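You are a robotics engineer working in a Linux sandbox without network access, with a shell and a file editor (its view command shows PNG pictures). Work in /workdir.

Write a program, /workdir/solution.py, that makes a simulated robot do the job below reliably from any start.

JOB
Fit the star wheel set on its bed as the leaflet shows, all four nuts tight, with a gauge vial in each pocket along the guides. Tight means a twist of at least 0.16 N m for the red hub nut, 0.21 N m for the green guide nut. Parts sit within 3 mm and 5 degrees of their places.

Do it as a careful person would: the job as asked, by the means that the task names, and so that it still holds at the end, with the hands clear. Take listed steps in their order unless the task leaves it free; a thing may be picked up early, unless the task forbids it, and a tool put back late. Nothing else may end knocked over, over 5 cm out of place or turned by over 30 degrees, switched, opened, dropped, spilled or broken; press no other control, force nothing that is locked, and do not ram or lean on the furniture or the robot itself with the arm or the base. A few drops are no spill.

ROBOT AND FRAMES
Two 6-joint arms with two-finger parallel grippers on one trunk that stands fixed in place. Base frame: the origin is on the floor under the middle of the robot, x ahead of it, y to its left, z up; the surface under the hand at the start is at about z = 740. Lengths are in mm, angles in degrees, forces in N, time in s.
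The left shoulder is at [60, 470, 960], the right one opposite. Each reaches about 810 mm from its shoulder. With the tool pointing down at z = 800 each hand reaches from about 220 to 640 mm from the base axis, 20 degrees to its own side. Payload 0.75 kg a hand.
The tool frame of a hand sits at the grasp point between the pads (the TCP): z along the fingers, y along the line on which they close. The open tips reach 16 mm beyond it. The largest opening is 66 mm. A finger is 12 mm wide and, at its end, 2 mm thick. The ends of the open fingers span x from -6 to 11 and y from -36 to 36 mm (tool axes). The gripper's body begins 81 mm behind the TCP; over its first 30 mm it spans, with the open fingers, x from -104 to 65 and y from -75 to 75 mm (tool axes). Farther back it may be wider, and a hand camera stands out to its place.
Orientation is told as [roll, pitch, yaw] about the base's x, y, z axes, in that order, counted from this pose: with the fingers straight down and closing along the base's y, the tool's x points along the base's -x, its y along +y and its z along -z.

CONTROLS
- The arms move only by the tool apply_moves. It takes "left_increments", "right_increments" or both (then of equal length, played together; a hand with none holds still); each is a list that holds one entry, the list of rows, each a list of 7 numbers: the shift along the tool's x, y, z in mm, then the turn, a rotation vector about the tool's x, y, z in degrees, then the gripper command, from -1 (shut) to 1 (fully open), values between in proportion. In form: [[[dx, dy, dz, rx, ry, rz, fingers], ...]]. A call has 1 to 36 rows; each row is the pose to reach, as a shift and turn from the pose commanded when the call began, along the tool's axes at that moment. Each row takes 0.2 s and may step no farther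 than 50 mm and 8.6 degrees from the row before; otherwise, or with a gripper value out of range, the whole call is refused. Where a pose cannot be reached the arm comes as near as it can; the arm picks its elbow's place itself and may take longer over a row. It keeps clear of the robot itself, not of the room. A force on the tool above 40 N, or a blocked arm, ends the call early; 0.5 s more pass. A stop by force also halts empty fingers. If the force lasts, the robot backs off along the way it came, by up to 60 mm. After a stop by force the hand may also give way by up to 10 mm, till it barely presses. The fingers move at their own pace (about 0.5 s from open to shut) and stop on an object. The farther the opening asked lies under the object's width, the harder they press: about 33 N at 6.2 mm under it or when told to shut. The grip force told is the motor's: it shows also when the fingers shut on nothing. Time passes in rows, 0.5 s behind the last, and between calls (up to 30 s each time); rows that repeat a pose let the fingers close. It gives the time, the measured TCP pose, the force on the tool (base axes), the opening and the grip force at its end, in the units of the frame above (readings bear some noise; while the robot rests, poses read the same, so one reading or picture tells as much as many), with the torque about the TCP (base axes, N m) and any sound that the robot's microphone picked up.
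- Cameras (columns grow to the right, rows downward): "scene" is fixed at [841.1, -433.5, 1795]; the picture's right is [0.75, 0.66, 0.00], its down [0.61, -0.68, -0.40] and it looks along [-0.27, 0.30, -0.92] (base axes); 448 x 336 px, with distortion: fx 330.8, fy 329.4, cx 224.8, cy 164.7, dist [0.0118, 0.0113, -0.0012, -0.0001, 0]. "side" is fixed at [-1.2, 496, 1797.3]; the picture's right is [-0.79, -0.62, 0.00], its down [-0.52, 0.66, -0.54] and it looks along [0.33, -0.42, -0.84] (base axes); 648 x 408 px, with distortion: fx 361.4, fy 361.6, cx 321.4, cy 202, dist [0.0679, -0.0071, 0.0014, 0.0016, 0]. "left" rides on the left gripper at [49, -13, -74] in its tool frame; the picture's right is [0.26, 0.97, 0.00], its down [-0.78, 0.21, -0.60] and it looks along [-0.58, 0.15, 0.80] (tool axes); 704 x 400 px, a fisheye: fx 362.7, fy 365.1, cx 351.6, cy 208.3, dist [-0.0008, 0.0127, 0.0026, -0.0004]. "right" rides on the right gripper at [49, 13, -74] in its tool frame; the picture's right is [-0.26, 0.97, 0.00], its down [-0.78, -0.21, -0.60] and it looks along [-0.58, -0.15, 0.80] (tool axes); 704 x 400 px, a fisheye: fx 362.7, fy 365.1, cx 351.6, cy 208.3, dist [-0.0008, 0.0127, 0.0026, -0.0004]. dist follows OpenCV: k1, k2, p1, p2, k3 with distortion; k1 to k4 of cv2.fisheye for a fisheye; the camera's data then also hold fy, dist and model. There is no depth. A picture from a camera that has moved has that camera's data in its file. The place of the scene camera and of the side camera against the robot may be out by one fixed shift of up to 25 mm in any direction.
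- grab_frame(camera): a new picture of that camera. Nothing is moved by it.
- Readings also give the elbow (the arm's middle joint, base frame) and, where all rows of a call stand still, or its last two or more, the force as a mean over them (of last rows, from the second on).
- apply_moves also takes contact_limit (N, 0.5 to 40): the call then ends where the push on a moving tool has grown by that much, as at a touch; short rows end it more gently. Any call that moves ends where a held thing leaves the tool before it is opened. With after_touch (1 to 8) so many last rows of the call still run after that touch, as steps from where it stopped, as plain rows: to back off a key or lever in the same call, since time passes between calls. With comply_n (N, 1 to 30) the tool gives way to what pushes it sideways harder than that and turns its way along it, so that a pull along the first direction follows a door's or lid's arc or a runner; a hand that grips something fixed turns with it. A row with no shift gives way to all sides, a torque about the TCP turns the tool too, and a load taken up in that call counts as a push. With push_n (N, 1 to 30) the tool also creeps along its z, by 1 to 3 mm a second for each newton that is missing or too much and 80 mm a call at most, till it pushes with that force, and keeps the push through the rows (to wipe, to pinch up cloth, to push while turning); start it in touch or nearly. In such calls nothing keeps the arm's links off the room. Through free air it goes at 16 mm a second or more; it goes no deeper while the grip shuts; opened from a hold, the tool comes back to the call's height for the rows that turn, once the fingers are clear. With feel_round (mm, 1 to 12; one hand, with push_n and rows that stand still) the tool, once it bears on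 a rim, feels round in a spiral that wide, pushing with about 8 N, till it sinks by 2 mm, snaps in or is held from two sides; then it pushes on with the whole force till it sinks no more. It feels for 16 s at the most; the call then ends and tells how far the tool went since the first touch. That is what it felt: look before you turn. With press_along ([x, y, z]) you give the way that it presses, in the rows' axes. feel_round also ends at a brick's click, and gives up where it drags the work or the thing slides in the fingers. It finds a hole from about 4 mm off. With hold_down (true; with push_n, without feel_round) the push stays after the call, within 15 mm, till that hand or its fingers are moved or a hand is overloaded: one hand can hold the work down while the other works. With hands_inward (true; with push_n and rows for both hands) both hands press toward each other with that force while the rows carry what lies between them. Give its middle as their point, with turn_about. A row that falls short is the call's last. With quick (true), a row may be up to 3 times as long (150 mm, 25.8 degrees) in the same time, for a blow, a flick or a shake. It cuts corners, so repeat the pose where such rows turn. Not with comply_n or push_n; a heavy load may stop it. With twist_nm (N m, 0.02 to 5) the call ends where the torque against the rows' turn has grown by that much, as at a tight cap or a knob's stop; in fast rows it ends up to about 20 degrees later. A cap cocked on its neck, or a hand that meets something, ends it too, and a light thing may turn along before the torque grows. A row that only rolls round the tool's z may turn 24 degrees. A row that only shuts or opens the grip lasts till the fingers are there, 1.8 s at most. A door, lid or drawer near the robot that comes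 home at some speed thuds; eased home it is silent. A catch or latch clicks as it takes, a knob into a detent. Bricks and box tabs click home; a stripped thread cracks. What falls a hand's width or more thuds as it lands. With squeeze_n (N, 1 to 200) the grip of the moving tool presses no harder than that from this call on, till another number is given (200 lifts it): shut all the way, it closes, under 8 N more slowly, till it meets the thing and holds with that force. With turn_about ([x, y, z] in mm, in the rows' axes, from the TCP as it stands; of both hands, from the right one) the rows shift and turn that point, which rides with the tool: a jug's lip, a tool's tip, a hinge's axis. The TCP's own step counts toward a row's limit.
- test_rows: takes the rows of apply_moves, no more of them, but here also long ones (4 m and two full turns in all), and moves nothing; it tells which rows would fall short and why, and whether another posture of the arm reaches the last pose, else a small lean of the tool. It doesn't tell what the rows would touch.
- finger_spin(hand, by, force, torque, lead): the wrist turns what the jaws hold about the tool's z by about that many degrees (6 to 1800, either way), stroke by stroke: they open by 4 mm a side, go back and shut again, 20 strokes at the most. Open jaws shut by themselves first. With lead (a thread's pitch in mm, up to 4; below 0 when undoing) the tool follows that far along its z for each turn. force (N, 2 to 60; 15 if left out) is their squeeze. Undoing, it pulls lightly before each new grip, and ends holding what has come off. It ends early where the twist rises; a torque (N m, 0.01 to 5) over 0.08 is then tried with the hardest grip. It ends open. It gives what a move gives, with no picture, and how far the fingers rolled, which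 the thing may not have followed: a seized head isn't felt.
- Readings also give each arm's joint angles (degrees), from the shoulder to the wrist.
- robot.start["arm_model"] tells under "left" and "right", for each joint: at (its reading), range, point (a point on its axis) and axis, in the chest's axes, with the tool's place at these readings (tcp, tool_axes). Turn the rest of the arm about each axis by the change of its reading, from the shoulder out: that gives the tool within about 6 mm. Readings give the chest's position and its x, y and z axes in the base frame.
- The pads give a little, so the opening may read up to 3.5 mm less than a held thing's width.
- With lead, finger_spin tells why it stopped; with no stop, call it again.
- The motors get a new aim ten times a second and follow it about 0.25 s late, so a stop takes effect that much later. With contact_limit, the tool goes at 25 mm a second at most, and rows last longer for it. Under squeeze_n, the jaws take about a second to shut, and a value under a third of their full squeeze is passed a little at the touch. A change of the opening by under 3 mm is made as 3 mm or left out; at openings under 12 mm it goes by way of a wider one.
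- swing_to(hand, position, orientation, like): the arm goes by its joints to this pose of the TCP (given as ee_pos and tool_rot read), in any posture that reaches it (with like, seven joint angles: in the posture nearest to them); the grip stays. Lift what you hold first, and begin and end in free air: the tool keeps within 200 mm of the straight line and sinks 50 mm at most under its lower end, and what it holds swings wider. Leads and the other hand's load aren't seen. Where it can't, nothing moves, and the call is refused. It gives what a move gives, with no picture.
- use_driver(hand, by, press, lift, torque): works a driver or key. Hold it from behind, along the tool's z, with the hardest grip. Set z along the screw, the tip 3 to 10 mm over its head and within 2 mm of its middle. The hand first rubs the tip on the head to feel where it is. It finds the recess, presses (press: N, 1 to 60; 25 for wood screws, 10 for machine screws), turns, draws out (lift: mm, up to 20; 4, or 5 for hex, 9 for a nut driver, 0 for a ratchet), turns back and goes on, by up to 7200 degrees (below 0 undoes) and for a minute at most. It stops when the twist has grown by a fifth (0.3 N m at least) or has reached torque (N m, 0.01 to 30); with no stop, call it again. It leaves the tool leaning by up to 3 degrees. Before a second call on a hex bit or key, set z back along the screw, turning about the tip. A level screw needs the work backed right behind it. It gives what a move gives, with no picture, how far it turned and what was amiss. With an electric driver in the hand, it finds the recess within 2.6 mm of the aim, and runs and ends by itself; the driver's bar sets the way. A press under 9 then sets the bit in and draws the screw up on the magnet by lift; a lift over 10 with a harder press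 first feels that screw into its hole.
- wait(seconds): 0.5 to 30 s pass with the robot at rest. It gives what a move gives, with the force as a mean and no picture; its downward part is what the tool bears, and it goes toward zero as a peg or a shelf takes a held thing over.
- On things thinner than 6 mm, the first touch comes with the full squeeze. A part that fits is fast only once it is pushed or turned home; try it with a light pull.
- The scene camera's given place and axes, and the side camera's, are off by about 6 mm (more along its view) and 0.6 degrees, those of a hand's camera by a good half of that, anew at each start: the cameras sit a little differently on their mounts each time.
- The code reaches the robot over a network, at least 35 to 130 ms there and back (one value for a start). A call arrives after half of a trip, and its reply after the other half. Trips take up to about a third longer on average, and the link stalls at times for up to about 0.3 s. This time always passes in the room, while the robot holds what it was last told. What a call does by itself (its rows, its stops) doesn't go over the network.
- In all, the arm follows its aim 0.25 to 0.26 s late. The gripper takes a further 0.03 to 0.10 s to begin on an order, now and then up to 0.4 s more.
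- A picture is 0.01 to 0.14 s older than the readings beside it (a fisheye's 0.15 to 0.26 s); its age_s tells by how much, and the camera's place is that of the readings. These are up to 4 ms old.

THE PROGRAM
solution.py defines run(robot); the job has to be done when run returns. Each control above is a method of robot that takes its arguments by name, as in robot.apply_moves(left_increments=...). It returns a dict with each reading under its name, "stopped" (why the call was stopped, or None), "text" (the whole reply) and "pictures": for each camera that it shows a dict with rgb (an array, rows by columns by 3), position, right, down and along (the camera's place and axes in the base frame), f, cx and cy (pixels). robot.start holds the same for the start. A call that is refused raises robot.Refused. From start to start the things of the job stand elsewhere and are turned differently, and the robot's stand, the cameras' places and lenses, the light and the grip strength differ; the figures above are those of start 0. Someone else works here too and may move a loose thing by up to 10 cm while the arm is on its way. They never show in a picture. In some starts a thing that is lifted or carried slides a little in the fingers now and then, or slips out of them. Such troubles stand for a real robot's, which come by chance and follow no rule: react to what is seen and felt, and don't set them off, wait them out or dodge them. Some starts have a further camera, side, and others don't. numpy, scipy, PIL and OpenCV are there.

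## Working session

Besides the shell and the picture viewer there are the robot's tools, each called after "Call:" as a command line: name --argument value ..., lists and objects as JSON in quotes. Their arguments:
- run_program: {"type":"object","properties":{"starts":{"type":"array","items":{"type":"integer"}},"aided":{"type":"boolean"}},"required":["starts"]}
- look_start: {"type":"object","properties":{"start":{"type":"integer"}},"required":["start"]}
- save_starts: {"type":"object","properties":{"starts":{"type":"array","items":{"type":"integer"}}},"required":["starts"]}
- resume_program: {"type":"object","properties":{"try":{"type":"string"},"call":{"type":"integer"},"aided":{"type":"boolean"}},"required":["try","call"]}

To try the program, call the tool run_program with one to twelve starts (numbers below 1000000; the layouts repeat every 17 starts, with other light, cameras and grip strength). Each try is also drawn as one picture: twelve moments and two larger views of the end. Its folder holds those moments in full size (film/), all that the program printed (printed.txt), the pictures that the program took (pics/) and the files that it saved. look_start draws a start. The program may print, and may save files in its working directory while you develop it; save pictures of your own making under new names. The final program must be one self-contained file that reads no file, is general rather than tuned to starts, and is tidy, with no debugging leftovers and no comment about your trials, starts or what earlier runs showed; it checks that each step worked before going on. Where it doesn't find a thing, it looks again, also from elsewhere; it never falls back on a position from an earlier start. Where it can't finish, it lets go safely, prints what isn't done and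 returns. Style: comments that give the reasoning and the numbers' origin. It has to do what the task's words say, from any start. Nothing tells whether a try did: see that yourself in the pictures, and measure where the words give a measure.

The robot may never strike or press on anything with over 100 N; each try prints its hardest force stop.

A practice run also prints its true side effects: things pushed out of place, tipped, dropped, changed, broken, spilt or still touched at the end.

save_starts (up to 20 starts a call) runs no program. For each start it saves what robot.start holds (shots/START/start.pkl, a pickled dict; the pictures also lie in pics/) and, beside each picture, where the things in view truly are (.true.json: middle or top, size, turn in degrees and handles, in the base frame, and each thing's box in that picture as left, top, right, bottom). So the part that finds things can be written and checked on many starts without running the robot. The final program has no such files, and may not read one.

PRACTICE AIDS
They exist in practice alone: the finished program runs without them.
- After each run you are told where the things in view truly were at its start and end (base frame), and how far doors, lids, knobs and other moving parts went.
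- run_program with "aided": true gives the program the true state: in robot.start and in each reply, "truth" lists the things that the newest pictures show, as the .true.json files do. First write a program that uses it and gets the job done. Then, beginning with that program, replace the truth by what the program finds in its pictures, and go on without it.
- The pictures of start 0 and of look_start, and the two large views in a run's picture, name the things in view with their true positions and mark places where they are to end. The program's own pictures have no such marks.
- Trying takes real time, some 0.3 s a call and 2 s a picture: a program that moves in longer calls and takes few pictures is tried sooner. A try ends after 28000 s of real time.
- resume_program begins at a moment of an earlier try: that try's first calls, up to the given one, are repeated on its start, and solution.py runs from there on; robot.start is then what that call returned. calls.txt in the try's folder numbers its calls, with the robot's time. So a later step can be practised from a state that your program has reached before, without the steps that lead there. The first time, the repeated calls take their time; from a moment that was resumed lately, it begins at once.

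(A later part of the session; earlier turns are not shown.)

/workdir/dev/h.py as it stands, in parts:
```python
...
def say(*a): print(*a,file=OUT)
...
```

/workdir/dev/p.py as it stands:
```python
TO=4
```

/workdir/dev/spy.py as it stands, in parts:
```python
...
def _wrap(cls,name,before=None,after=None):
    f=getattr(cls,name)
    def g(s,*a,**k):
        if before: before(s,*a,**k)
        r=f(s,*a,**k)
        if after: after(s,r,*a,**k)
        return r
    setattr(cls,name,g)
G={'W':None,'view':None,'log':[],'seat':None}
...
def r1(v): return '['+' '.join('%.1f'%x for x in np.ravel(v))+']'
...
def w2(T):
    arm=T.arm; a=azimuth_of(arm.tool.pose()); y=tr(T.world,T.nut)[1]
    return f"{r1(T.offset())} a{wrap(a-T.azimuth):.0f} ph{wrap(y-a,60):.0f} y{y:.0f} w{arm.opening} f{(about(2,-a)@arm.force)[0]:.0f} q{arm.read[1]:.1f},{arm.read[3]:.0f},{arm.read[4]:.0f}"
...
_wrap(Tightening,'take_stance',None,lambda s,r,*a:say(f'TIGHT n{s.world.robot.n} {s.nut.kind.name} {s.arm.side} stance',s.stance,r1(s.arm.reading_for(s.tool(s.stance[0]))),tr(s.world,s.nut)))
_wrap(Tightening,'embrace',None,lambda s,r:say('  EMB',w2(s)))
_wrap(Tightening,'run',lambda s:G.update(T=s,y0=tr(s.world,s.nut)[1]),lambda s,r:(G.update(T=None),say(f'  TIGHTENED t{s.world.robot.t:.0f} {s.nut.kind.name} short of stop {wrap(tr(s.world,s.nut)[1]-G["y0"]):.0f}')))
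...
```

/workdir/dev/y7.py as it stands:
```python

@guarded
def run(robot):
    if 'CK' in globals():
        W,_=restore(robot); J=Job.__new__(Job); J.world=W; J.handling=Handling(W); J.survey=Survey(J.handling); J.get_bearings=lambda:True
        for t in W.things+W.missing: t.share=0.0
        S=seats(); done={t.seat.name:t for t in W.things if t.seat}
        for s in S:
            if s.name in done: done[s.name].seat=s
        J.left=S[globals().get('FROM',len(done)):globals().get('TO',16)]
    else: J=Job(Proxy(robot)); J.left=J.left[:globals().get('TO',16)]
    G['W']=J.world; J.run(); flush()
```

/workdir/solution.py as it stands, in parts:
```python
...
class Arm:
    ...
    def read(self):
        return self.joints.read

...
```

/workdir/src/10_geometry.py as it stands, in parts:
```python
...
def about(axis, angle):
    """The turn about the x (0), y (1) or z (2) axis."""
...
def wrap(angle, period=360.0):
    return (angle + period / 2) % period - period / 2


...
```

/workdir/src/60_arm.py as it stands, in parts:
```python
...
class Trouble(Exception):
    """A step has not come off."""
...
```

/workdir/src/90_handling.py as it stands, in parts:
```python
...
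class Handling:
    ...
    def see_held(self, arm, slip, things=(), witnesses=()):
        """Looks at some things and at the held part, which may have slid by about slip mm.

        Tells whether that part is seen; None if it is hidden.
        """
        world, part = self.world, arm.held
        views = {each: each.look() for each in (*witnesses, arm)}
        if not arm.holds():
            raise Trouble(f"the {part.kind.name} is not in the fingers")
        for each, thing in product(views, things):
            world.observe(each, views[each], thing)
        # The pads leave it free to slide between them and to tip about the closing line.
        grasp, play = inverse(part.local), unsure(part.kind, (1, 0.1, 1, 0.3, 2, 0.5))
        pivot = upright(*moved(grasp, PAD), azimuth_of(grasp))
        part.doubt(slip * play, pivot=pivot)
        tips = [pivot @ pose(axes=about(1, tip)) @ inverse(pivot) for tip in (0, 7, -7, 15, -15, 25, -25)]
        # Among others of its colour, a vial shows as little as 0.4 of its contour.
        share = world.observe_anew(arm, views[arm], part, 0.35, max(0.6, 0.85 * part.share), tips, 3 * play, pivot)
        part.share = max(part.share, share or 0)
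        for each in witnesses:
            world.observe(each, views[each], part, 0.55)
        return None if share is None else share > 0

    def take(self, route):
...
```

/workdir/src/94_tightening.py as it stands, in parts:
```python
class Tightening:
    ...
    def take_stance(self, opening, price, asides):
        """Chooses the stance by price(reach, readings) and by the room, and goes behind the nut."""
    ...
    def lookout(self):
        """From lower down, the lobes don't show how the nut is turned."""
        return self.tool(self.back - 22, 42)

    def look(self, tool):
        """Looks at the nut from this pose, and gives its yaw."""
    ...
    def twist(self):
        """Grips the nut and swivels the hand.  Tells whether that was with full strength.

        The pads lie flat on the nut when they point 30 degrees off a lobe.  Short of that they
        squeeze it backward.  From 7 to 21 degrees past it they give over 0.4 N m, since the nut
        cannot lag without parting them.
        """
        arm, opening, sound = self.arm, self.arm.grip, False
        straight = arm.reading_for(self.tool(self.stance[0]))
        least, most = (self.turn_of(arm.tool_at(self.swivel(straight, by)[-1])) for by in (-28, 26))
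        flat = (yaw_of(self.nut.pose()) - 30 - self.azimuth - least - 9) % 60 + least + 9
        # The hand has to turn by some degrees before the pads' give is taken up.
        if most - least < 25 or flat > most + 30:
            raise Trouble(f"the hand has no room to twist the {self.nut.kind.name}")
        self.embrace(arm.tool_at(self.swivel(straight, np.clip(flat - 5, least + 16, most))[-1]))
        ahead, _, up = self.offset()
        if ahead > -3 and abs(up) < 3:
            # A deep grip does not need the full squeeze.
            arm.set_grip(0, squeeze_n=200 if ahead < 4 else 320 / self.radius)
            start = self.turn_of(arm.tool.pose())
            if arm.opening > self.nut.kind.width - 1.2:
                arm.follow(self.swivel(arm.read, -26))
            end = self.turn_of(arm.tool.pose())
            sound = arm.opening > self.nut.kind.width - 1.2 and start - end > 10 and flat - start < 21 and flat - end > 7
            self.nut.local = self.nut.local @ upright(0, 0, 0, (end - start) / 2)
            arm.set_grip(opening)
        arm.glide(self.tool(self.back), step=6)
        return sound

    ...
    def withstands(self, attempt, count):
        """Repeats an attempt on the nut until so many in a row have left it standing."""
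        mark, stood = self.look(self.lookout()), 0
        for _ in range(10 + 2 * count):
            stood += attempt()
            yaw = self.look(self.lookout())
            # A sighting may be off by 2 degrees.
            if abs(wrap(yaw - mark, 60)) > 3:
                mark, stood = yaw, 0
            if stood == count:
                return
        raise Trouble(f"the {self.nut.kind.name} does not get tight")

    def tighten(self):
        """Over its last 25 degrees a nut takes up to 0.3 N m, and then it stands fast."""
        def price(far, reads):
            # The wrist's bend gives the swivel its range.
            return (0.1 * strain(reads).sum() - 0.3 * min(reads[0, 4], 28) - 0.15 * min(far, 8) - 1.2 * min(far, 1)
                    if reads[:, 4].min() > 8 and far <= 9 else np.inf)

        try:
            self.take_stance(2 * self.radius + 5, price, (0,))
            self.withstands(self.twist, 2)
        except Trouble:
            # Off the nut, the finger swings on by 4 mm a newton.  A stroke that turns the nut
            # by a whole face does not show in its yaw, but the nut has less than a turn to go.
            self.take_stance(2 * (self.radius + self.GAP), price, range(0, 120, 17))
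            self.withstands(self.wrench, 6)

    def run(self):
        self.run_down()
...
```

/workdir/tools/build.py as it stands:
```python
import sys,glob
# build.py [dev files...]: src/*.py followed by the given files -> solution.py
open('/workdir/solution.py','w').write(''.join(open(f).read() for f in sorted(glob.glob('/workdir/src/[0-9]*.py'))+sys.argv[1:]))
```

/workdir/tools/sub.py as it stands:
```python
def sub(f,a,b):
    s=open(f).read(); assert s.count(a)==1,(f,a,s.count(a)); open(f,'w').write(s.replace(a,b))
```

```bash
cd /workdir && PYTHONPATH=tools python - <<'E'
from sub import sub
f='src/94_tightening.py'
sub(f,'''        """Grips the nut and swivels the hand.  Tells whether that was with full strength.
''','''        """Grips the nut and swivels the hand.  Tells whether with full strength; None if there is no room.
''')
sub(f,'''            raise Trouble(f"the hand has no room to twist the {self.nut.kind.name}")
''','''            return None
''')
sub(f,'''        """Repeats an attempt on the nut until so many in a row have left it standing."""''','''        """Repeats an attempt on the nut until so many sound ones in a row have left it standing."""''')
sub(f,'''            stood += attempt()
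            yaw = self.look(self.lookout())
            # A sighting may be off by 2 degrees.
            if abs(wrap(yaw - mark, 60)) > 3:
                mark, stood = yaw, 0
            if stood == count:
                return
        raise Trouble(f"the {self.nut.kind.name} does not get tight")
''','''            sound = attempt()
            if sound is None:
                break
            yaw = self.look(self.lookout())
            # A sighting may be off by 2 degrees.
            mark, stood = (yaw, 0) if abs(wrap(yaw - mark, 60)) > 3 else (mark, stood + sound)
            if stood == count:
                return True
        return False
''')
sub(f,'''        try:
            self.take_stance(2 * self.radius + 5, price, (0,))
            self.withstands(self.twist, 2)
        except Trouble:
            # Off the nut, the finger swings on by 4 mm a newton.  A stroke that turns the nut
            # by a whole face does not show in its yaw, but the nut has less than a turn to go.
            self.take_stance(2 * (self.radius + self.GAP), price, range(0, 120, 17))
            self.withstands(self.wrench, 6)
''','''        self.take_stance(2 * self.radius + 5, price, (0,))
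        if self.withstands(self.twist, 2):
            return
        # Off the nut, the finger swings on by 4 mm a newton.  A stroke that turns the nut by a
        # whole face does not show in its yaw, but the nut has less than six faces to go.
        self.take_stance(2 * (self.radius + self.GAP), price, range(0, 120, 17))
        if not self.withstands(self.wrench, 6):
            raise Trouble(f"the {self.nut.kind.name} does not get tight")
''')
f='dev/spy.py'
sub(f,"_wrap(Tightening,'embrace',None,lambda s,r:say('  EMB',w2(s)))","""_wrap(Tightening,'embrace',None,lambda s,r,g:say('  EMB',w2(s)))
_wrap(Tightening,'twist',None,lambda s,r:say('     sound',r))
_wrap(Tightening,'wrench',lambda s:G.update(hard=1),lambda s,r:(G.update(hard=0),say('     wrench',r,w2(s))))
_wrap(Arm,'follow',None,lambda s,r,p,**k:G.get('hard') and abs(s.command-s.read)[0]>2 and say('     press',w2(G['T']),'F',r1(about(2,-G['T'].azimuth)@s.force),'lag %.1f'%(s.command-s.read)[0]))""")
E
cat > dev/n2.py <<'E'

@guarded
def run(robot):
    import os
    W,_=restore_any(robot)
E
sed -n 1,5p runs/044_start106/calls.txt; tail -3 runs/044_start106/calls.txt; ls -la runs/044_start106/ck_on8*
```

```text
1 2.5 s swing_to
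2 4.1 s swing_to
3 5.2 s wait
4 5.4 s grab_frame
5 24.9 s swing_to
1334 2381.8 s wait
1335 2381.9 s grab_frame
1336 2384.8 s swing_to
-rw-r--r-- 1 agent agent 209221 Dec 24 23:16 runs/044_start106/ck_on8_543.txt
```

```bash
cd /workdir && rm dev/n2.py && echo "
FROM=8;TO=9" > dev/p.py && python tools/build.py dev/h.py runs/044_start103/ck_on8_561.txt dev/p.py dev/spy.py dev/y7.py && python -c "import ast;ast.parse(open('solution.py').read())"
```

```text
(no output)
```

Call:
resume_program --try "044_start103" --call 561 --aided true

```text
start 103: the program ran to its end; ended at 768 s after 3 calls; force stops 0; side effects: none; picture: runs/046_start103/film.png
truly, at the start (base frame, mm): shaft collar middle [330.0, -290.0, 746.0], turned 137.0 degrees; star wheel middle [684.0, -182.0, 751.0], turned -77.0 degrees; curved guide middle [564.0, 340.0, 745.0], turned -103.0 degrees; star wheel middle [659.0, -345.0, 751.0], turned 87.0 degrees; curved guide middle [720.0, 317.0, 745.0], turned -89.0 degrees; post spacer middle [465.0, -166.0, 746.0], turned -22.0 degrees; post spacer middle [396.0, -176.0, 746.0], turned -40.0 degrees; post spacer middle [531.0, -227.0, 746.0], turned -9.0 degrees; gauge vial middle [443.0, 139.0, 771.0], turned -119.0 degrees; gauge vial middle [528.0, -161.0, 771.0], turned -26.0 degrees; gauge vial middle [459.0, -94.0, 771.0], turned 80.0 degrees; gauge vial middle [404.0, -380.0, 771.0], turned -99.0 degrees; red hub nut middle [466.0, 20.0, 753.0], turned 56.0 degrees; green guide nut middle [325.0, 211.0, 753.0], turned -92.0 degrees; green guide nut middle [356.0, -52.0, 753.0], turned -117.0 degrees; green guide nut middle [372.0, 361.0, 753.0], turned 166.0 degrees
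truly, at the end (base frame, mm): shaft collar middle [615.0, 29.0, 758.0], turned -159.0 degrees; star wheel middle [614.0, 30.0, 775.0], turned -90.0 degrees; curved guide middle [656.0, 30.0, 791.0], turned -90.0 degrees; star wheel middle [614.0, 30.0, 797.0], turned -180.0 degrees; curved guide middle [656.0, 29.0, 769.0], turned -90.0 degrees; post spacer middle [614.0, -57.0, 780.0], turned -51.0 degrees; post spacer middle [701.0, 30.0, 780.0], turned -37.0 degrees; post spacer middle [614.0, 117.0, 780.0], turned 55.0 degrees; gauge vial middle [443.0, 139.0, 771.0], turned -119.0 degrees; gauge vial middle [528.0, -161.0, 771.0], turned -26.0 degrees; gauge vial middle [459.0, -94.0, 771.0], turned 80.0 degrees; gauge vial middle [404.0, -380.0, 771.0], turned -99.0 degrees; red hub nut middle [466.0, 20.0, 753.0], turned 56.0 degrees; green guide nut middle [702.0, 30.0, 816.0], turned -31.0 degrees; green guide nut middle [356.0, -52.0, 753.0], turned -117.0 degrees; green guide nut middle [372.0, 361.0, 753.0], turned 166.0 degrees
```

```bash
cd /workdir && cat runs/046_start103/out.txt | cut -c1-200 | tail -20; grep -n "checkpoint on8" -B3 -A3 runs/044_start103/out.txt | cut -c1-150
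```

```text
    r=f(s,*a,**k)
  File "solution.py", line 2093, in run
    self.run_down()
    ~~~~~~~~~~~~~^^
  File "solution.py", line 1974, in run_down
    self.look(self.lookout())
    ~~~~~~~~~^^^^^^^^^^^^^^^^
  File "solution.py", line 2331, in g
    r=f(s,*a,**k)
  File "solution.py", line 1939, in look
    self.arm.glide(tool, step=8)
    ~~~~~~~~~~~~~~^^^^^^^^^^^^^^
  File "solution.py", line 876, in glide
    self.follow(path, fine)
    ~~~~~~~~~~~^^^^^^^^^^^^
  File "solution.py", line 2332, in g
    if after: after(s,r,*a,**k)
              ~~~~~^^^^^^^^^^^^
TypeError: <lambda>() takes 3 positional arguments but 4 were given

308-   look 560 bed 0.71 n130 x1 [-0.2 0.2 -0.3 0.0 0.1 0.1] | wheel 0.58 n21 x1 | wheel 0.80 n205 x1 | guide 0.83 n479 x4 | guide 0.61 n98 x0 | green
309-  INSPECT [-0.2 -0.1 0.7 0.0 -0.1]
310-  SEATED t762 the middle green nut ([702.0, 30.0, 816.0], [803.0, 829.0], -31.0, 0)
311:checkpoint on8 561
312-TIGHT n563 green nut left stance (-9, 59) [-33.3 67.7 38.9 -2.0 16.1 3.9] (803.0, -31.0)
313-  L1 n566 t769 (803.0, -31.0) h 7.7 ye -2 [-39.5 -0.4 39.7] 
314-  L0 n569 t772 (803.0, -31.0) h 7.6 ye 1 [-20.0 -0.1 -0.8] 
```

```bash
cd /workdir && sed -i 's/lambda s,r,p,\*\*k:G.get(.hard.)/lambda s,r,*p,**k:G.get("hard")/' dev/spy.py && grep -c 'lambda s,r,\*p,\*\*k:G.get("hard")' dev/spy.py && python tools/build.py dev/h.py runs/044_start103/ck_on8_561.txt dev/p.py dev/spy.py dev/y7.py
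```

```text
1
```

Call:
resume_program --try "044_start103" --call 561 --aided true

```text
start 103: the program ran to its end; ended at 1408 s after 314 calls; force stops 0; side effects: none; picture: runs/047_start103/film.png
truly, at the start (base frame, mm): shaft collar middle [330.0, -290.0, 746.0], turned 137.0 degrees; star wheel middle [684.0, -182.0, 751.0], turned -77.0 degrees; curved guide middle [564.0, 340.0, 745.0], turned -103.0 degrees; star wheel middle [659.0, -345.0, 751.0], turned 87.0 degrees; curved guide middle [720.0, 317.0, 745.0], turned -89.0 degrees; post spacer middle [465.0, -166.0, 746.0], turned -22.0 degrees; post spacer middle [396.0, -176.0, 746.0], turned -40.0 degrees; post spacer middle [531.0, -227.0, 746.0], turned -9.0 degrees; gauge vial middle [443.0, 139.0, 771.0], turned -119.0 degrees; gauge vial middle [528.0, -161.0, 771.0], turned -26.0 degrees; gauge vial middle [459.0, -94.0, 771.0], turned 80.0 degrees; gauge vial middle [404.0, -380.0, 771.0], turned -99.0 degrees; red hub nut middle [466.0, 20.0, 753.0], turned 56.0 degrees; green guide nut middle [325.0, 211.0, 753.0], turned -92.0 degrees; green guide nut middle [356.0, -52.0, 753.0], turned -117.0 degrees; green guide nut middle [372.0, 361.0, 753.0], turned 166.0 degrees
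truly, at the end (base frame, mm): star wheel middle [614.0, 30.0, 775.0], turned -90.0 degrees; curved guide middle [656.0, 30.0, 791.0], turned -90.0 degrees; star wheel middle [614.0, 30.0, 797.0], turned -180.0 degrees; curved guide middle [657.0, 29.0, 769.0], turned -90.0 degrees; post spacer middle [614.0, -57.0, 780.0], turned -51.0 degrees; post spacer middle [702.0, 30.0, 780.0], turned -37.0 degrees; post spacer middle [614.0, 117.0, 780.0], turned 55.0 degrees; gauge vial middle [443.0, 139.0, 771.0], turned -119.0 degrees; gauge vial middle [528.0, -161.0, 771.0], turned -26.0 degrees; gauge vial middle [459.0, -94.0, 771.0], turned 80.0 degrees; gauge vial middle [404.0, -380.0, 771.0], turned -99.0 degrees; red hub nut middle [466.0, 20.0, 753.0], turned 56.0 degrees; green guide nut middle [702.0, 30.0, 809.0], turned -41.0 degrees; green guide nut middle [356.0, -52.0, 753.0], turned -117.0 degrees; green guide nut middle [372.0, 361.0, 753.0], turned 166.0 degrees
n661 the left arm was stopped: stopped in row 3 (left hand): the arm was blocked (hand on something outside); the commanded pose is now the measured one
n713 the left arm was stopped: stopped in row 7 (left hand): the arm was blocked (hand on something outside); the commanded pose is now the measured one
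n756 the left arm was stopped: stopped in row 3 (left hand): the arm was blocked (hand on something outside); the commanded pose is now the measured one
```

```bash
cd /workdir && cat runs/047_start103/out.txt | cut -c1-170 | tail -70
```

```text
  L0 n724 t1118 (796.0, -23.0) h 0.3 ye -1 [-19.4 0.2 -2.0] 
  L0 n729 t1132 (796.0, -23.0) h 0.2 ye -1 [-17.5 -0.8 1.3] 
  L0 n734 t1146 (796.0, -23.0) h 0.1 ye -2 [-18.4 0.0 -2.3] 
  L0 n739 t1162 (796.0, -23.0) h 0.1 ye -8 [-18.6 -0.1 3.2] 
  L0 n744 t1174 (796.0, -25.0) h 0.2 ye -2 [-18.3 -0.2 1.5] 
TIGHT n745 green nut left stance (-3, 60) [-33.3 70.2 35.8 -2.4 15.6 4.2] (796.0, -25.0)
  L1 n748 t1179 (796.0, -25.0) h 0.3 ye 1 [-39.2 -0.1 44.2] 
     sound None
TIGHT n749 green nut left stance (-4, 59) [-33.3 69.9 36.0 -2.6 16.7 4.5] (796.0, -25.0)
  L1 n752 t1184 (796.0, -25.0) h 0.4 ye -0 [-40.7 0.6 41.3] 
  EMB [-4.8 0.2 0.1] a0 ph9 y-25 w39.6 f-10 q69.8,-2,17
     press [-3.3 7.5 -1.1] a1 ph9 y-25 w42.0 f-3 q70.5,-2,17 F [-3.1 -18.0 2.3] lag 7.5
  STOP 756 stopped in row 3 (left hand): the arm was blocked (hand on something outside); the commanded pose is now the measured one
TROUBLE 756 the left arm was stopped: stopped in row 3 (left hand): the arm was blocked (hand on something outside); the commanded pose is now the measured one
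TIGHT n761 green nut left stance (-8, 59) [-33.3 68.5 38.8 -2.2 15.4 4.0] (796.0, -29.0)
  L1 n764 t1200 (796.0, -29.0) h 0.4 ye -1 [-39.6 0.2 44.4] 
  L0 n767 t1203 (796.0, -29.0) h 0.3 ye -2 [-19.3 0.1 -1.7] 
  L0 n772 t1217 (796.0, -29.0) h 0.2 ye -1 [-17.5 -0.4 2.2] 
  L0 n777 t1232 (796.0, -29.0) h 0.3 ye 1 [-17.5 0.8 5.3] 
  L0 n782 t1247 (796.0, -29.0) h 0.2 ye 1 [-17.8 -0.7 2.4] 
  L0 n787 t1259 (796.0, -30.0) h 0.1 ye 4 [-18.6 -0.9 -2.6] 
TIGHT n788 green nut left stance (-3, 60) [-33.3 70.3 35.8 -2.6 15.7 4.4] (796.0, -30.0)
  L1 n791 t1265 (796.0, -30.0) h 0.3 ye -0 [-39.6 -0.5 44.0] 
     sound None
TIGHT n792 green nut left stance (-4, 59) [-33.3 70.1 35.7 -2.3 16.8 4.2] (796.0, -30.0)
  L1 n795 t1269 (796.0, -30.0) h 0.3 ye -0 [-39.4 0.5 41.2] 
  EMB [-2.3 -0.8 3.0] a-0 ph4 y-30 w39.6 f4 q70.4,-2,17
     press [-1.5 7.6 1.9] a1 ph3 y-30 w41.8 f7 q70.8,-2,17 F [7.4 -17.0 3.2] lag 7.5
     wrench True [-16.0 -0.4 11.5] a0 ph-1 y-35 w39.6 f3 q67.2,-2,27
  L1 n806 t1286 (796.0, -35.0) h 0.4 ye 1 [-38.4 -0.6 46.0] 
  EMB [-4.2 -0.6 0.5] a-0 ph-1 y-35 w39.6 f-11 q70.0,-3,17
     press [-2.7 8.5 -0.3] a1 ph-1 y-35 w42.0 f-2 q70.4,-3,16 F [-1.9 -16.8 2.8] lag 7.4
     wrench True [-17.3 -0.8 8.5] a-0 ph-2 y-36 w39.6 f-1 q67.0,-2,26
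  L1 n813 t1298 (796.0, -36.0) h 0.4 ye 0 [-39.8 0.2 44.6] 
  EMB [-4.1 0.6 1.0] a0 ph-2 y-36 w39.6 f-5 q70.0,-2,17
     press [-2.5 8.3 1.1] a1 ph-2 y-36 w41.8 f-3 q70.5,-4,17 F [-2.6 -18.1 0.7] lag 7.4
     wrench True [-16.4 -0.3 11.1] a-0 ph-3 y-38 w39.6 f0 q67.1,-2,26
  L1 n820 t1311 (796.0, -38.0) h 0.4 ye 1 [-39.3 -0.8 43.9] 
  EMB [-3.7 0.0 1.0] a-0 ph-4 y-38 w39.6 f-11 q70.2,-2,17
     press [-2.5 8.7 0.0] a1 ph-4 y-38 w41.8 f-7 q70.6,-3,17 F [-7.0 -16.4 3.3] lag 7.4
     wrench True [-16.9 -0.3 7.9] a-0 ph-4 y-39 w39.6 f-3 q67.2,-3,26
  L1 n827 t1324 (796.0, -39.0) h 0.4 ye 1 [-37.9 -0.9 46.0] 
  EMB [-3.8 0.5 0.4] a-0 ph-5 y-39 w39.6 f-8 q70.1,-3,17
     press [-2.7 8.9 0.2] a1 ph-5 y-39 w41.3 f-9 q70.6,-3,17 F [-9.1 -15.1 3.4] lag 7.4
     wrench True [-16.7 0.4 9.6] a0 ph-5 y-39 w39.6 f-2 q67.2,-2,27
  L1 n834 t1336 (796.0, -39.0) h 0.4 ye -0 [-38.8 -0.4 44.7] 
  EMB [-4.0 -0.7 0.6] a0 ph-5 y-39 w39.6 f-11 q70.1,-2,17
     press [-1.6 9.1 2.7] a1 ph-6 y-39 w42.2 f-3 q70.5,-3,16 F [-2.9 -19.0 2.9] lag 7.3
     wrench True [-16.7 -0.2 8.8] a-0 ph-5 y-39 w39.6 f3 q67.3,-2,26
  L1 n841 t1349 (796.0, -39.0) h 0.4 ye 0 [-39.5 1.0 44.7] 
  EMB [-4.3 0.6 0.4] a0 ph-5 y-39 w39.6 f-8 q69.9,-2,17
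     press [-2.6 8.8 0.7] a0 ph-5 y-39 w41.8 f-3 q70.5,-3,17 F [-2.9 -16.6 2.6] lag 7.4
     wrench True [-17.5 -1.2 6.7] a0 ph-6 y-40 w39.6 f-1 q67.3,-2,26
  L1 n848 t1362 (796.0, -40.0) h 0.5 ye 1 [-38.7 0.3 44.2] 
  EMB [-3.9 0.3 0.4] a-0 ph-6 y-40 w39.6 f-10 q70.1,-3,17
     press [-2.8 8.7 -0.3] a1 ph-6 y-40 w41.3 f-5 q70.6,-3,17 F [-5.0 -15.5 2.2] lag 7.4
     wrench True [-16.9 0.0 8.6] a0 ph-6 y-40 w39.6 f6 q67.3,-2,26
  L1 n855 t1374 (796.0, -40.0) h 0.5 ye -0 [-39.7 0.3 44.8] 
  EMB [-4.6 0.7 -0.3] a0 ph-6 y-40 w39.6 f-10 q70.1,-3,17
     press [-2.6 9.4 0.9] a1 ph-6 y-40 w42.0 f-8 q70.5,-2,17 F [-7.2 -19.0 2.1] lag 7.4
     wrench True [-16.5 0.2 9.0] a0 ph-6 y-40 w39.6 f4 q67.4,-2,27
  L1 n862 t1387 (796.0, -40.0) h 0.5 ye 1 [-39.8 -0.1 44.5] 
  EMB [-4.0 0.7 -0.7] a-0 ph-6 y-40 w39.6 f-10 q70.3,-3,17
     press [-2.5 9.2 -0.6] a1 ph-6 y-40 w42.2 f-9 q70.7,-3,16 F [-8.5 -18.5 3.3] lag 7.4
     wrench True [-16.6 0.0 9.8] a0 ph-7 y-41 w39.6 f-4 q67.1,-2,26
  L1 n869 t1400 (796.0, -41.0) h 0.5 ye -0 [-40.1 0.1 44.3] 
  TIGHTENED t1400 green nut short of stop -12
checkpoint s9 870
   look 874 bed 0.66 n331 x1 [0.4 -0.3 -0.4 0.0 0.0 0.0] | wheel 0.60 n118 x2 [1.0 -0.9 -1.6 0.0 -0.0 -0.0] | greenN 0.86 n153 x0 | wheel 0.76 n738 x3 [1.0 -0.6 -1.3 -0.0
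REVIEW []
```

```bash
cd /workdir && cat runs/047_start103/out.txt | cut -c1-150 | head -58; grep -E "^  L[01]|^TIGHT|EMB|shut|  end" runs/044_start103/out.txt | cut -c1-90 | sed -n 18,60p
```

```text
TIGHT n563 green nut left stance (-9, 59) [-33.3 67.7 38.9 -2.0 16.1 3.9] (803.0, -31.0)
  L1 n566 t769 (803.0, -31.0) h 7.7 ye -2 [-38.1 0.5 44.9] 
  L0 n569 t773 (803.0, -31.0) h 7.6 ye 1 [-19.9 -0.4 -1.1] greenN 0.59 n298 x5 [-0.1 -1.1 0.3 0.1 0.2 -1.0]
  L0 n574 t786 (803.0, -31.0) h 7.6 ye 10 [-18.5 -0.9 -2.2] 
  L0 n579 t802 (803.0, -32.0) h 7.6 ye 6 [-18.0 -0.1 4.4] 
  L0 n584 t818 (803.0, -47.0) h 7.5 ye 5 [-17.6 -0.5 3.5] 
  L0 n589 t831 (803.0, 136.0) h 6.9 ye 2 [-18.5 -0.6 -0.9] 
  L0 n594 t844 (802.0, -42.0) h 6.3 ye 1 [-19.1 -0.7 -2.3] 
  L0 n599 t856 (802.0, -173.0) h 5.9 ye -23 [-17.5 0.8 5.0] 
  L0 n604 t869 (801.0, 15.0) h 5.2 ye 4 [-18.2 0.2 0.2] 
  L0 n609 t882 (801.0, -170.0) h 4.5 ye -1 [-18.8 -0.0 -0.4] greenN 0.59 n280 x1
  L0 n614 t894 (800.0, 8.0) h 3.8 ye 1 [-18.4 -0.1 -0.2] 
  L0 n619 t907 (799.0, -108.0) h 3.3 ye -3 [-19.0 -0.2 -2.9] 
  L0 n624 t920 (799.0, 76.0) h 2.9 ye 4 [-18.3 -1.1 -0.7] 
  L0 n629 t932 (798.0, -101.0) h 2.4 ye 2 [-18.5 0.2 -1.3] 
  L0 n634 t944 (798.0, 130.0) h 1.6 ye -1 [-18.0 -0.3 -0.0] greenN 0.54 n310 x4 [1.1 0.1 -0.6 -0.0 0.0 3.1]
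  L0 n639 t956 (797.0, 13.0) h 1.0 ye -4 [-18.8 -0.4 -2.4] 
  L0 n644 t968 (797.0, -104.0) h 0.8 ye 2 [-18.4 -1.1 -1.3] 
  L0 n649 t981 (797.0, 173.0) h 0.7 ye -8 [-17.2 -0.1 6.6] greenN 0.59 n277 x4 [0.6 0.9 -0.4 -0.1 0.0 7.9]
TIGHT n650 green nut left stance (-3, 60) [-33.4 70.2 36.0 -1.6 15.6 3.4] (797.0, 173.0)
  L1 n653 t986 (797.0, 173.0) h 0.8 ye 1 [-39.7 -0.9 44.2] greenN 0.57 n246 x3 [-1.0 -0.7 1.0 -0.0 0.0 0.6]
     sound None
TIGHT n654 green nut left stance (-2, 60) [-33.3 70.2 35.9 -2.3 15.5 4.2] (797.0, 173.0)
  L1 n657 t991 (797.0, 173.0) h 0.9 ye 1 [-40.0 0.2 42.1] 
  EMB [-2.5 0.6 0.6] a0 ph27 y173 w39.6 f-11 q70.1,-2,15
     press [-0.9 7.8 1.4] a1 ph27 y173 w42.2 f-7 q70.5,-2,15 F [-6.8 -18.1 2.6] lag 7.5
  STOP 661 stopped in row 3 (left hand): the arm was blocked (hand on something outside); the commanded pose is now the measured one
TROUBLE 661 the left arm was stopped: stopped in row 3 (left hand): the arm was blocked (hand on something outside); the commanded pose is now the mea
TIGHT n666 green nut left stance (-8, 59) [-33.3 68.4 38.9 -2.2 15.4 4.0] (797.0, 176.0)
  L1 n669 t1006 (797.0, 176.0) h 1.0 ye -1 [-41.2 -0.4 42.9] 
  L0 n672 t1010 (797.0, 176.0) h 0.9 ye -0 [-19.3 -1.2 -0.7] 
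  L0 n677 t1023 (797.0, 165.0) h 0.9 ye -1 [-16.1 -0.8 8.9] 
  L0 n682 t1038 (797.0, 153.0) h 0.6 ye -5 [-18.7 -0.8 -1.4] 
  L0 n687 t1053 (797.0, 140.0) h 0.6 ye -1 [-18.2 -0.3 -3.1] 
  L0 n692 t1065 (796.0, 1.0) h -0.0 ye -5 [-18.0 -0.5 -1.7] 
  L0 n697 t1078 (796.0, -21.0) h 0.1 ye 0 [-18.8 -0.1 -4.0] 
  L0 n702 t1089 (796.0, -22.0) h 0.1 ye -2 [-18.6 0.2 -0.4] 
TIGHT n703 green nut left stance (-3, 60) [-33.3 70.2 36.0 -2.6 15.6 4.4] (796.0, -22.0)
  L1 n706 t1095 (796.0, -22.0) h 0.3 ye -1 [-40.0 0.0 44.7] 
     sound None
TIGHT n707 green nut left stance (-4, 59) [-33.3 70.0 35.9 -2.2 16.8 4.0] (796.0, -22.0)
  L1 n710 t1100 (796.0, -22.0) h 0.3 ye -1 [-40.2 -0.4 41.2] 
  EMB [-3.9 0.3 0.1] a-0 ph12 y-22 w39.6 f-10 q70.2,-2,17
  STOP 713 stopped in row 7 (left hand): the arm was blocked (hand on something outside); the commanded pose is now the measured one
TROUBLE 713 the left arm was stopped: stopped in row 7 (left hand): the arm was blocked (hand on something outside); the commanded pose is now the mea
TIGHT n718 green nut left stance (-8, 59) [-33.3 68.5 38.8 -2.1 15.4 3.9] (796.0, -23.0)
  L1 n721 t1114 (796.0, -23.0) h 0.4 ye 0 [-40.0 -0.4 43.0] 
  L0 n724 t1118 (796.0, -23.0) h 0.3 ye -1 [-19.4 0.2 -2.0] 
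  L0 n729 t1132 (796.0, -23.0) h 0.2 ye -1 [-17.5 -0.8 1.3] 
  L0 n734 t1146 (796.0, -23.0) h 0.1 ye -2 [-18.4 0.0 -2.3] 
  L0 n739 t1162 (796.0, -23.0) h 0.1 ye -8 [-18.6 -0.1 3.2] 
  L0 n744 t1174 (796.0, -25.0) h 0.2 ye -2 [-18.3 -0.2 1.5] 
TIGHT n745 green nut left stance (-3, 60) [-33.3 70.2 35.8 -2.4 15.6 4.2] (796.0, -25.0)
  L1 n748 t1179 (796.0, -25.0) h 0.3 ye 1 [-39.2 -0.1 44.2] 
     sound None
TIGHT n749 green nut left stance (-4, 59) [-33.3 69.9 36.0 -2.6 16.7 4.5] (796.0, -25.0)
  L1 n752 t1184 (796.0, -25.0) h 0.4 ye -0 [-40.7 0.6 41.3] 
  EMB [-4.8 0.2 0.1] a0 ph9 y-25 w39.6 f-10 q69.8,-2,17
  L0 n644 t970 (797.0, -105.0) h 0.9 ye 2 [-18.8 -1.0 -1.8] 
  L0 n649 t983 (797.0, 137.0) h 0.6 ye 4 [-17.6 0.2 5.0] greenN 0.56 n278 x0
  L0 n654 t996 (796.0, 20.0) h 0.1 ye 8 [-17.3 -0.7 4.7] 
  L0 n659 t1008 (796.0, -20.0) h 0.0 ye -4 [-19.3 -0.7 -3.3] 
  L0 n664 t1022 (796.0, -22.0) h 0.0 ye -2 [-17.3 -0.6 5.0] 
TIGHT n665 green nut left stance (-3, 60) [-33.3 70.3 35.8 -2.3 15.7 4.1] (796.0, -22.0)
  L1 n668 t1027 (796.0, -22.0) h 0.2 ye -2 [-39.8 -0.6 44.0] 
  EMB [-3.3 1.3 -0.8] a2 ph10 y-22 w34.8 f-10 q70.3,7,15
  L1 n674 t1036 (796.0, -22.0) h 0.2 ye -0 [-39.6 -0.4 44.6] 
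  EMB [-3.0 0.7 0.6] a2 ph11 y-22 w34.8 f-9 q70.1,6,15
  L1 n680 t1045 (796.0, -22.0) h 0.3 ye -1 [-39.7 1.3 44.0] 
  EMB [-2.7 0.1 1.0] a2 ph11 y-22 w34.8 f-7 q70.1,7,15
     shut [-2.1 -0.2 1.6] a2 ph10 y-22 w25.2 f-9 q70.2,8,15
     end [-2.1 -0.6 1.6] a-6 ph10 y-30 w25.2 f-10 q70.2,-36,14
  L1 n689 t1059 (796.0, -30.0) h 0.3 ye -1 [-39.1 -0.8 45.0] 
  EMB [-3.7 0.4 -0.3] a2 ph3 y-30 w34.1 f-10 q70.0,6,15
  L1 n695 t1068 (796.0, -30.0) h 0.3 ye -0 [-40.0 0.3 44.6] 
  EMB [-3.6 0.4 0.2] a2 ph3 y-30 w34.1 f-10 q69.9,6,15
  L1 n701 t1077 (796.0, -30.0) h 0.3 ye -1 [-39.1 -0.4 44.3] 
  EMB [-3.4 0.5 -0.7] a2 ph3 y-30 w34.3 f-11 q70.1,6,15
  L1 n707 t1085 (796.0, -30.0) h 0.4 ye -1 [-39.6 -0.5 44.1] 
  EMB [-3.9 0.6 -1.1] a2 ph3 y-30 w34.3 f-10 q69.9,6,15
  L1 n713 t1094 (796.0, -30.0) h 0.4 ye -1 [-39.8 -0.8 44.4] 
  EMB [-3.7 0.6 -1.1] a2 ph3 y-30 w34.3 f-10 q70.1,6,15
  L1 n719 t1103 (796.0, -30.0) h 0.4 ye -1 [-39.5 -0.8 44.4] 
  EMB [-3.3 1.0 -1.0] a2 ph2 y-30 w34.1 f-10 q70.2,7,15
  L1 n725 t1112 (796.0, -30.0) h 0.4 ye -0 [-39.0 0.3 44.6] 
  EMB [-3.2 0.6 0.5] a2 ph2 y-30 w34.3 f-7 q70.0,7,15
  L1 n731 t1121 (796.0, -30.0) h 0.4 ye -0 [-39.6 -0.4 44.3] 
  EMB [-3.6 0.2 -0.7] a2 ph3 y-30 w34.1 f-11 q70.0,6,15
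  L1 n737 t1129 (796.0, -30.0) h 0.4 ye -2 [-39.3 1.7 44.3] 
  EMB [-2.7 0.2 0.8] a2 ph2 y-30 w34.1 f6 q70.1,7,15
     shut [-2.9 0.5 0.1] a2 ph2 y-30 w24.7 f-1 q70.2,7,15
     end [-2.9 -0.4 0.1] a-5 ph3 y-37 w24.7 f-8 q70.2,-33,14
  L1 n747 t1145 (796.0, -37.0) h 0.4 ye 0 [-39.1 -1.0 44.3] 
  EMB [-2.9 1.0 -0.3] a2 ph-5 y-37 w34.6 f-10 q70.4,7,16
     shut [-2.6 0.9 -0.3] a2 ph-4 y-37 w24.7 f-9 q70.5,6,16
     end [-2.5 0.4 0.2] a-6 ph-2 y-42 w24.7 f2 q70.5,-32,15
  L1 n756 t1159 (796.0, -42.0) h 0.4 ye 1 [-39.5 -0.1 44.7] 
  EMB [-3.3 1.4 0.1] a2 ph-10 y-42 w34.6 f-8 q70.1,7,15
  L1 n762 t1168 (796.0, -42.0) h 0.4 ye 0 [-39.7 0.2 43.9] 
TIGHT n765 green nut left stance (-8, 59) [-33.3 68.5 38.9 -2.4 15.3 4.3] (796.0, -42.0)
  L1 n768 t1175 (796.0, -42.0) h 0.4 ye 2 [-40.6 -0.2 40.7] 
```

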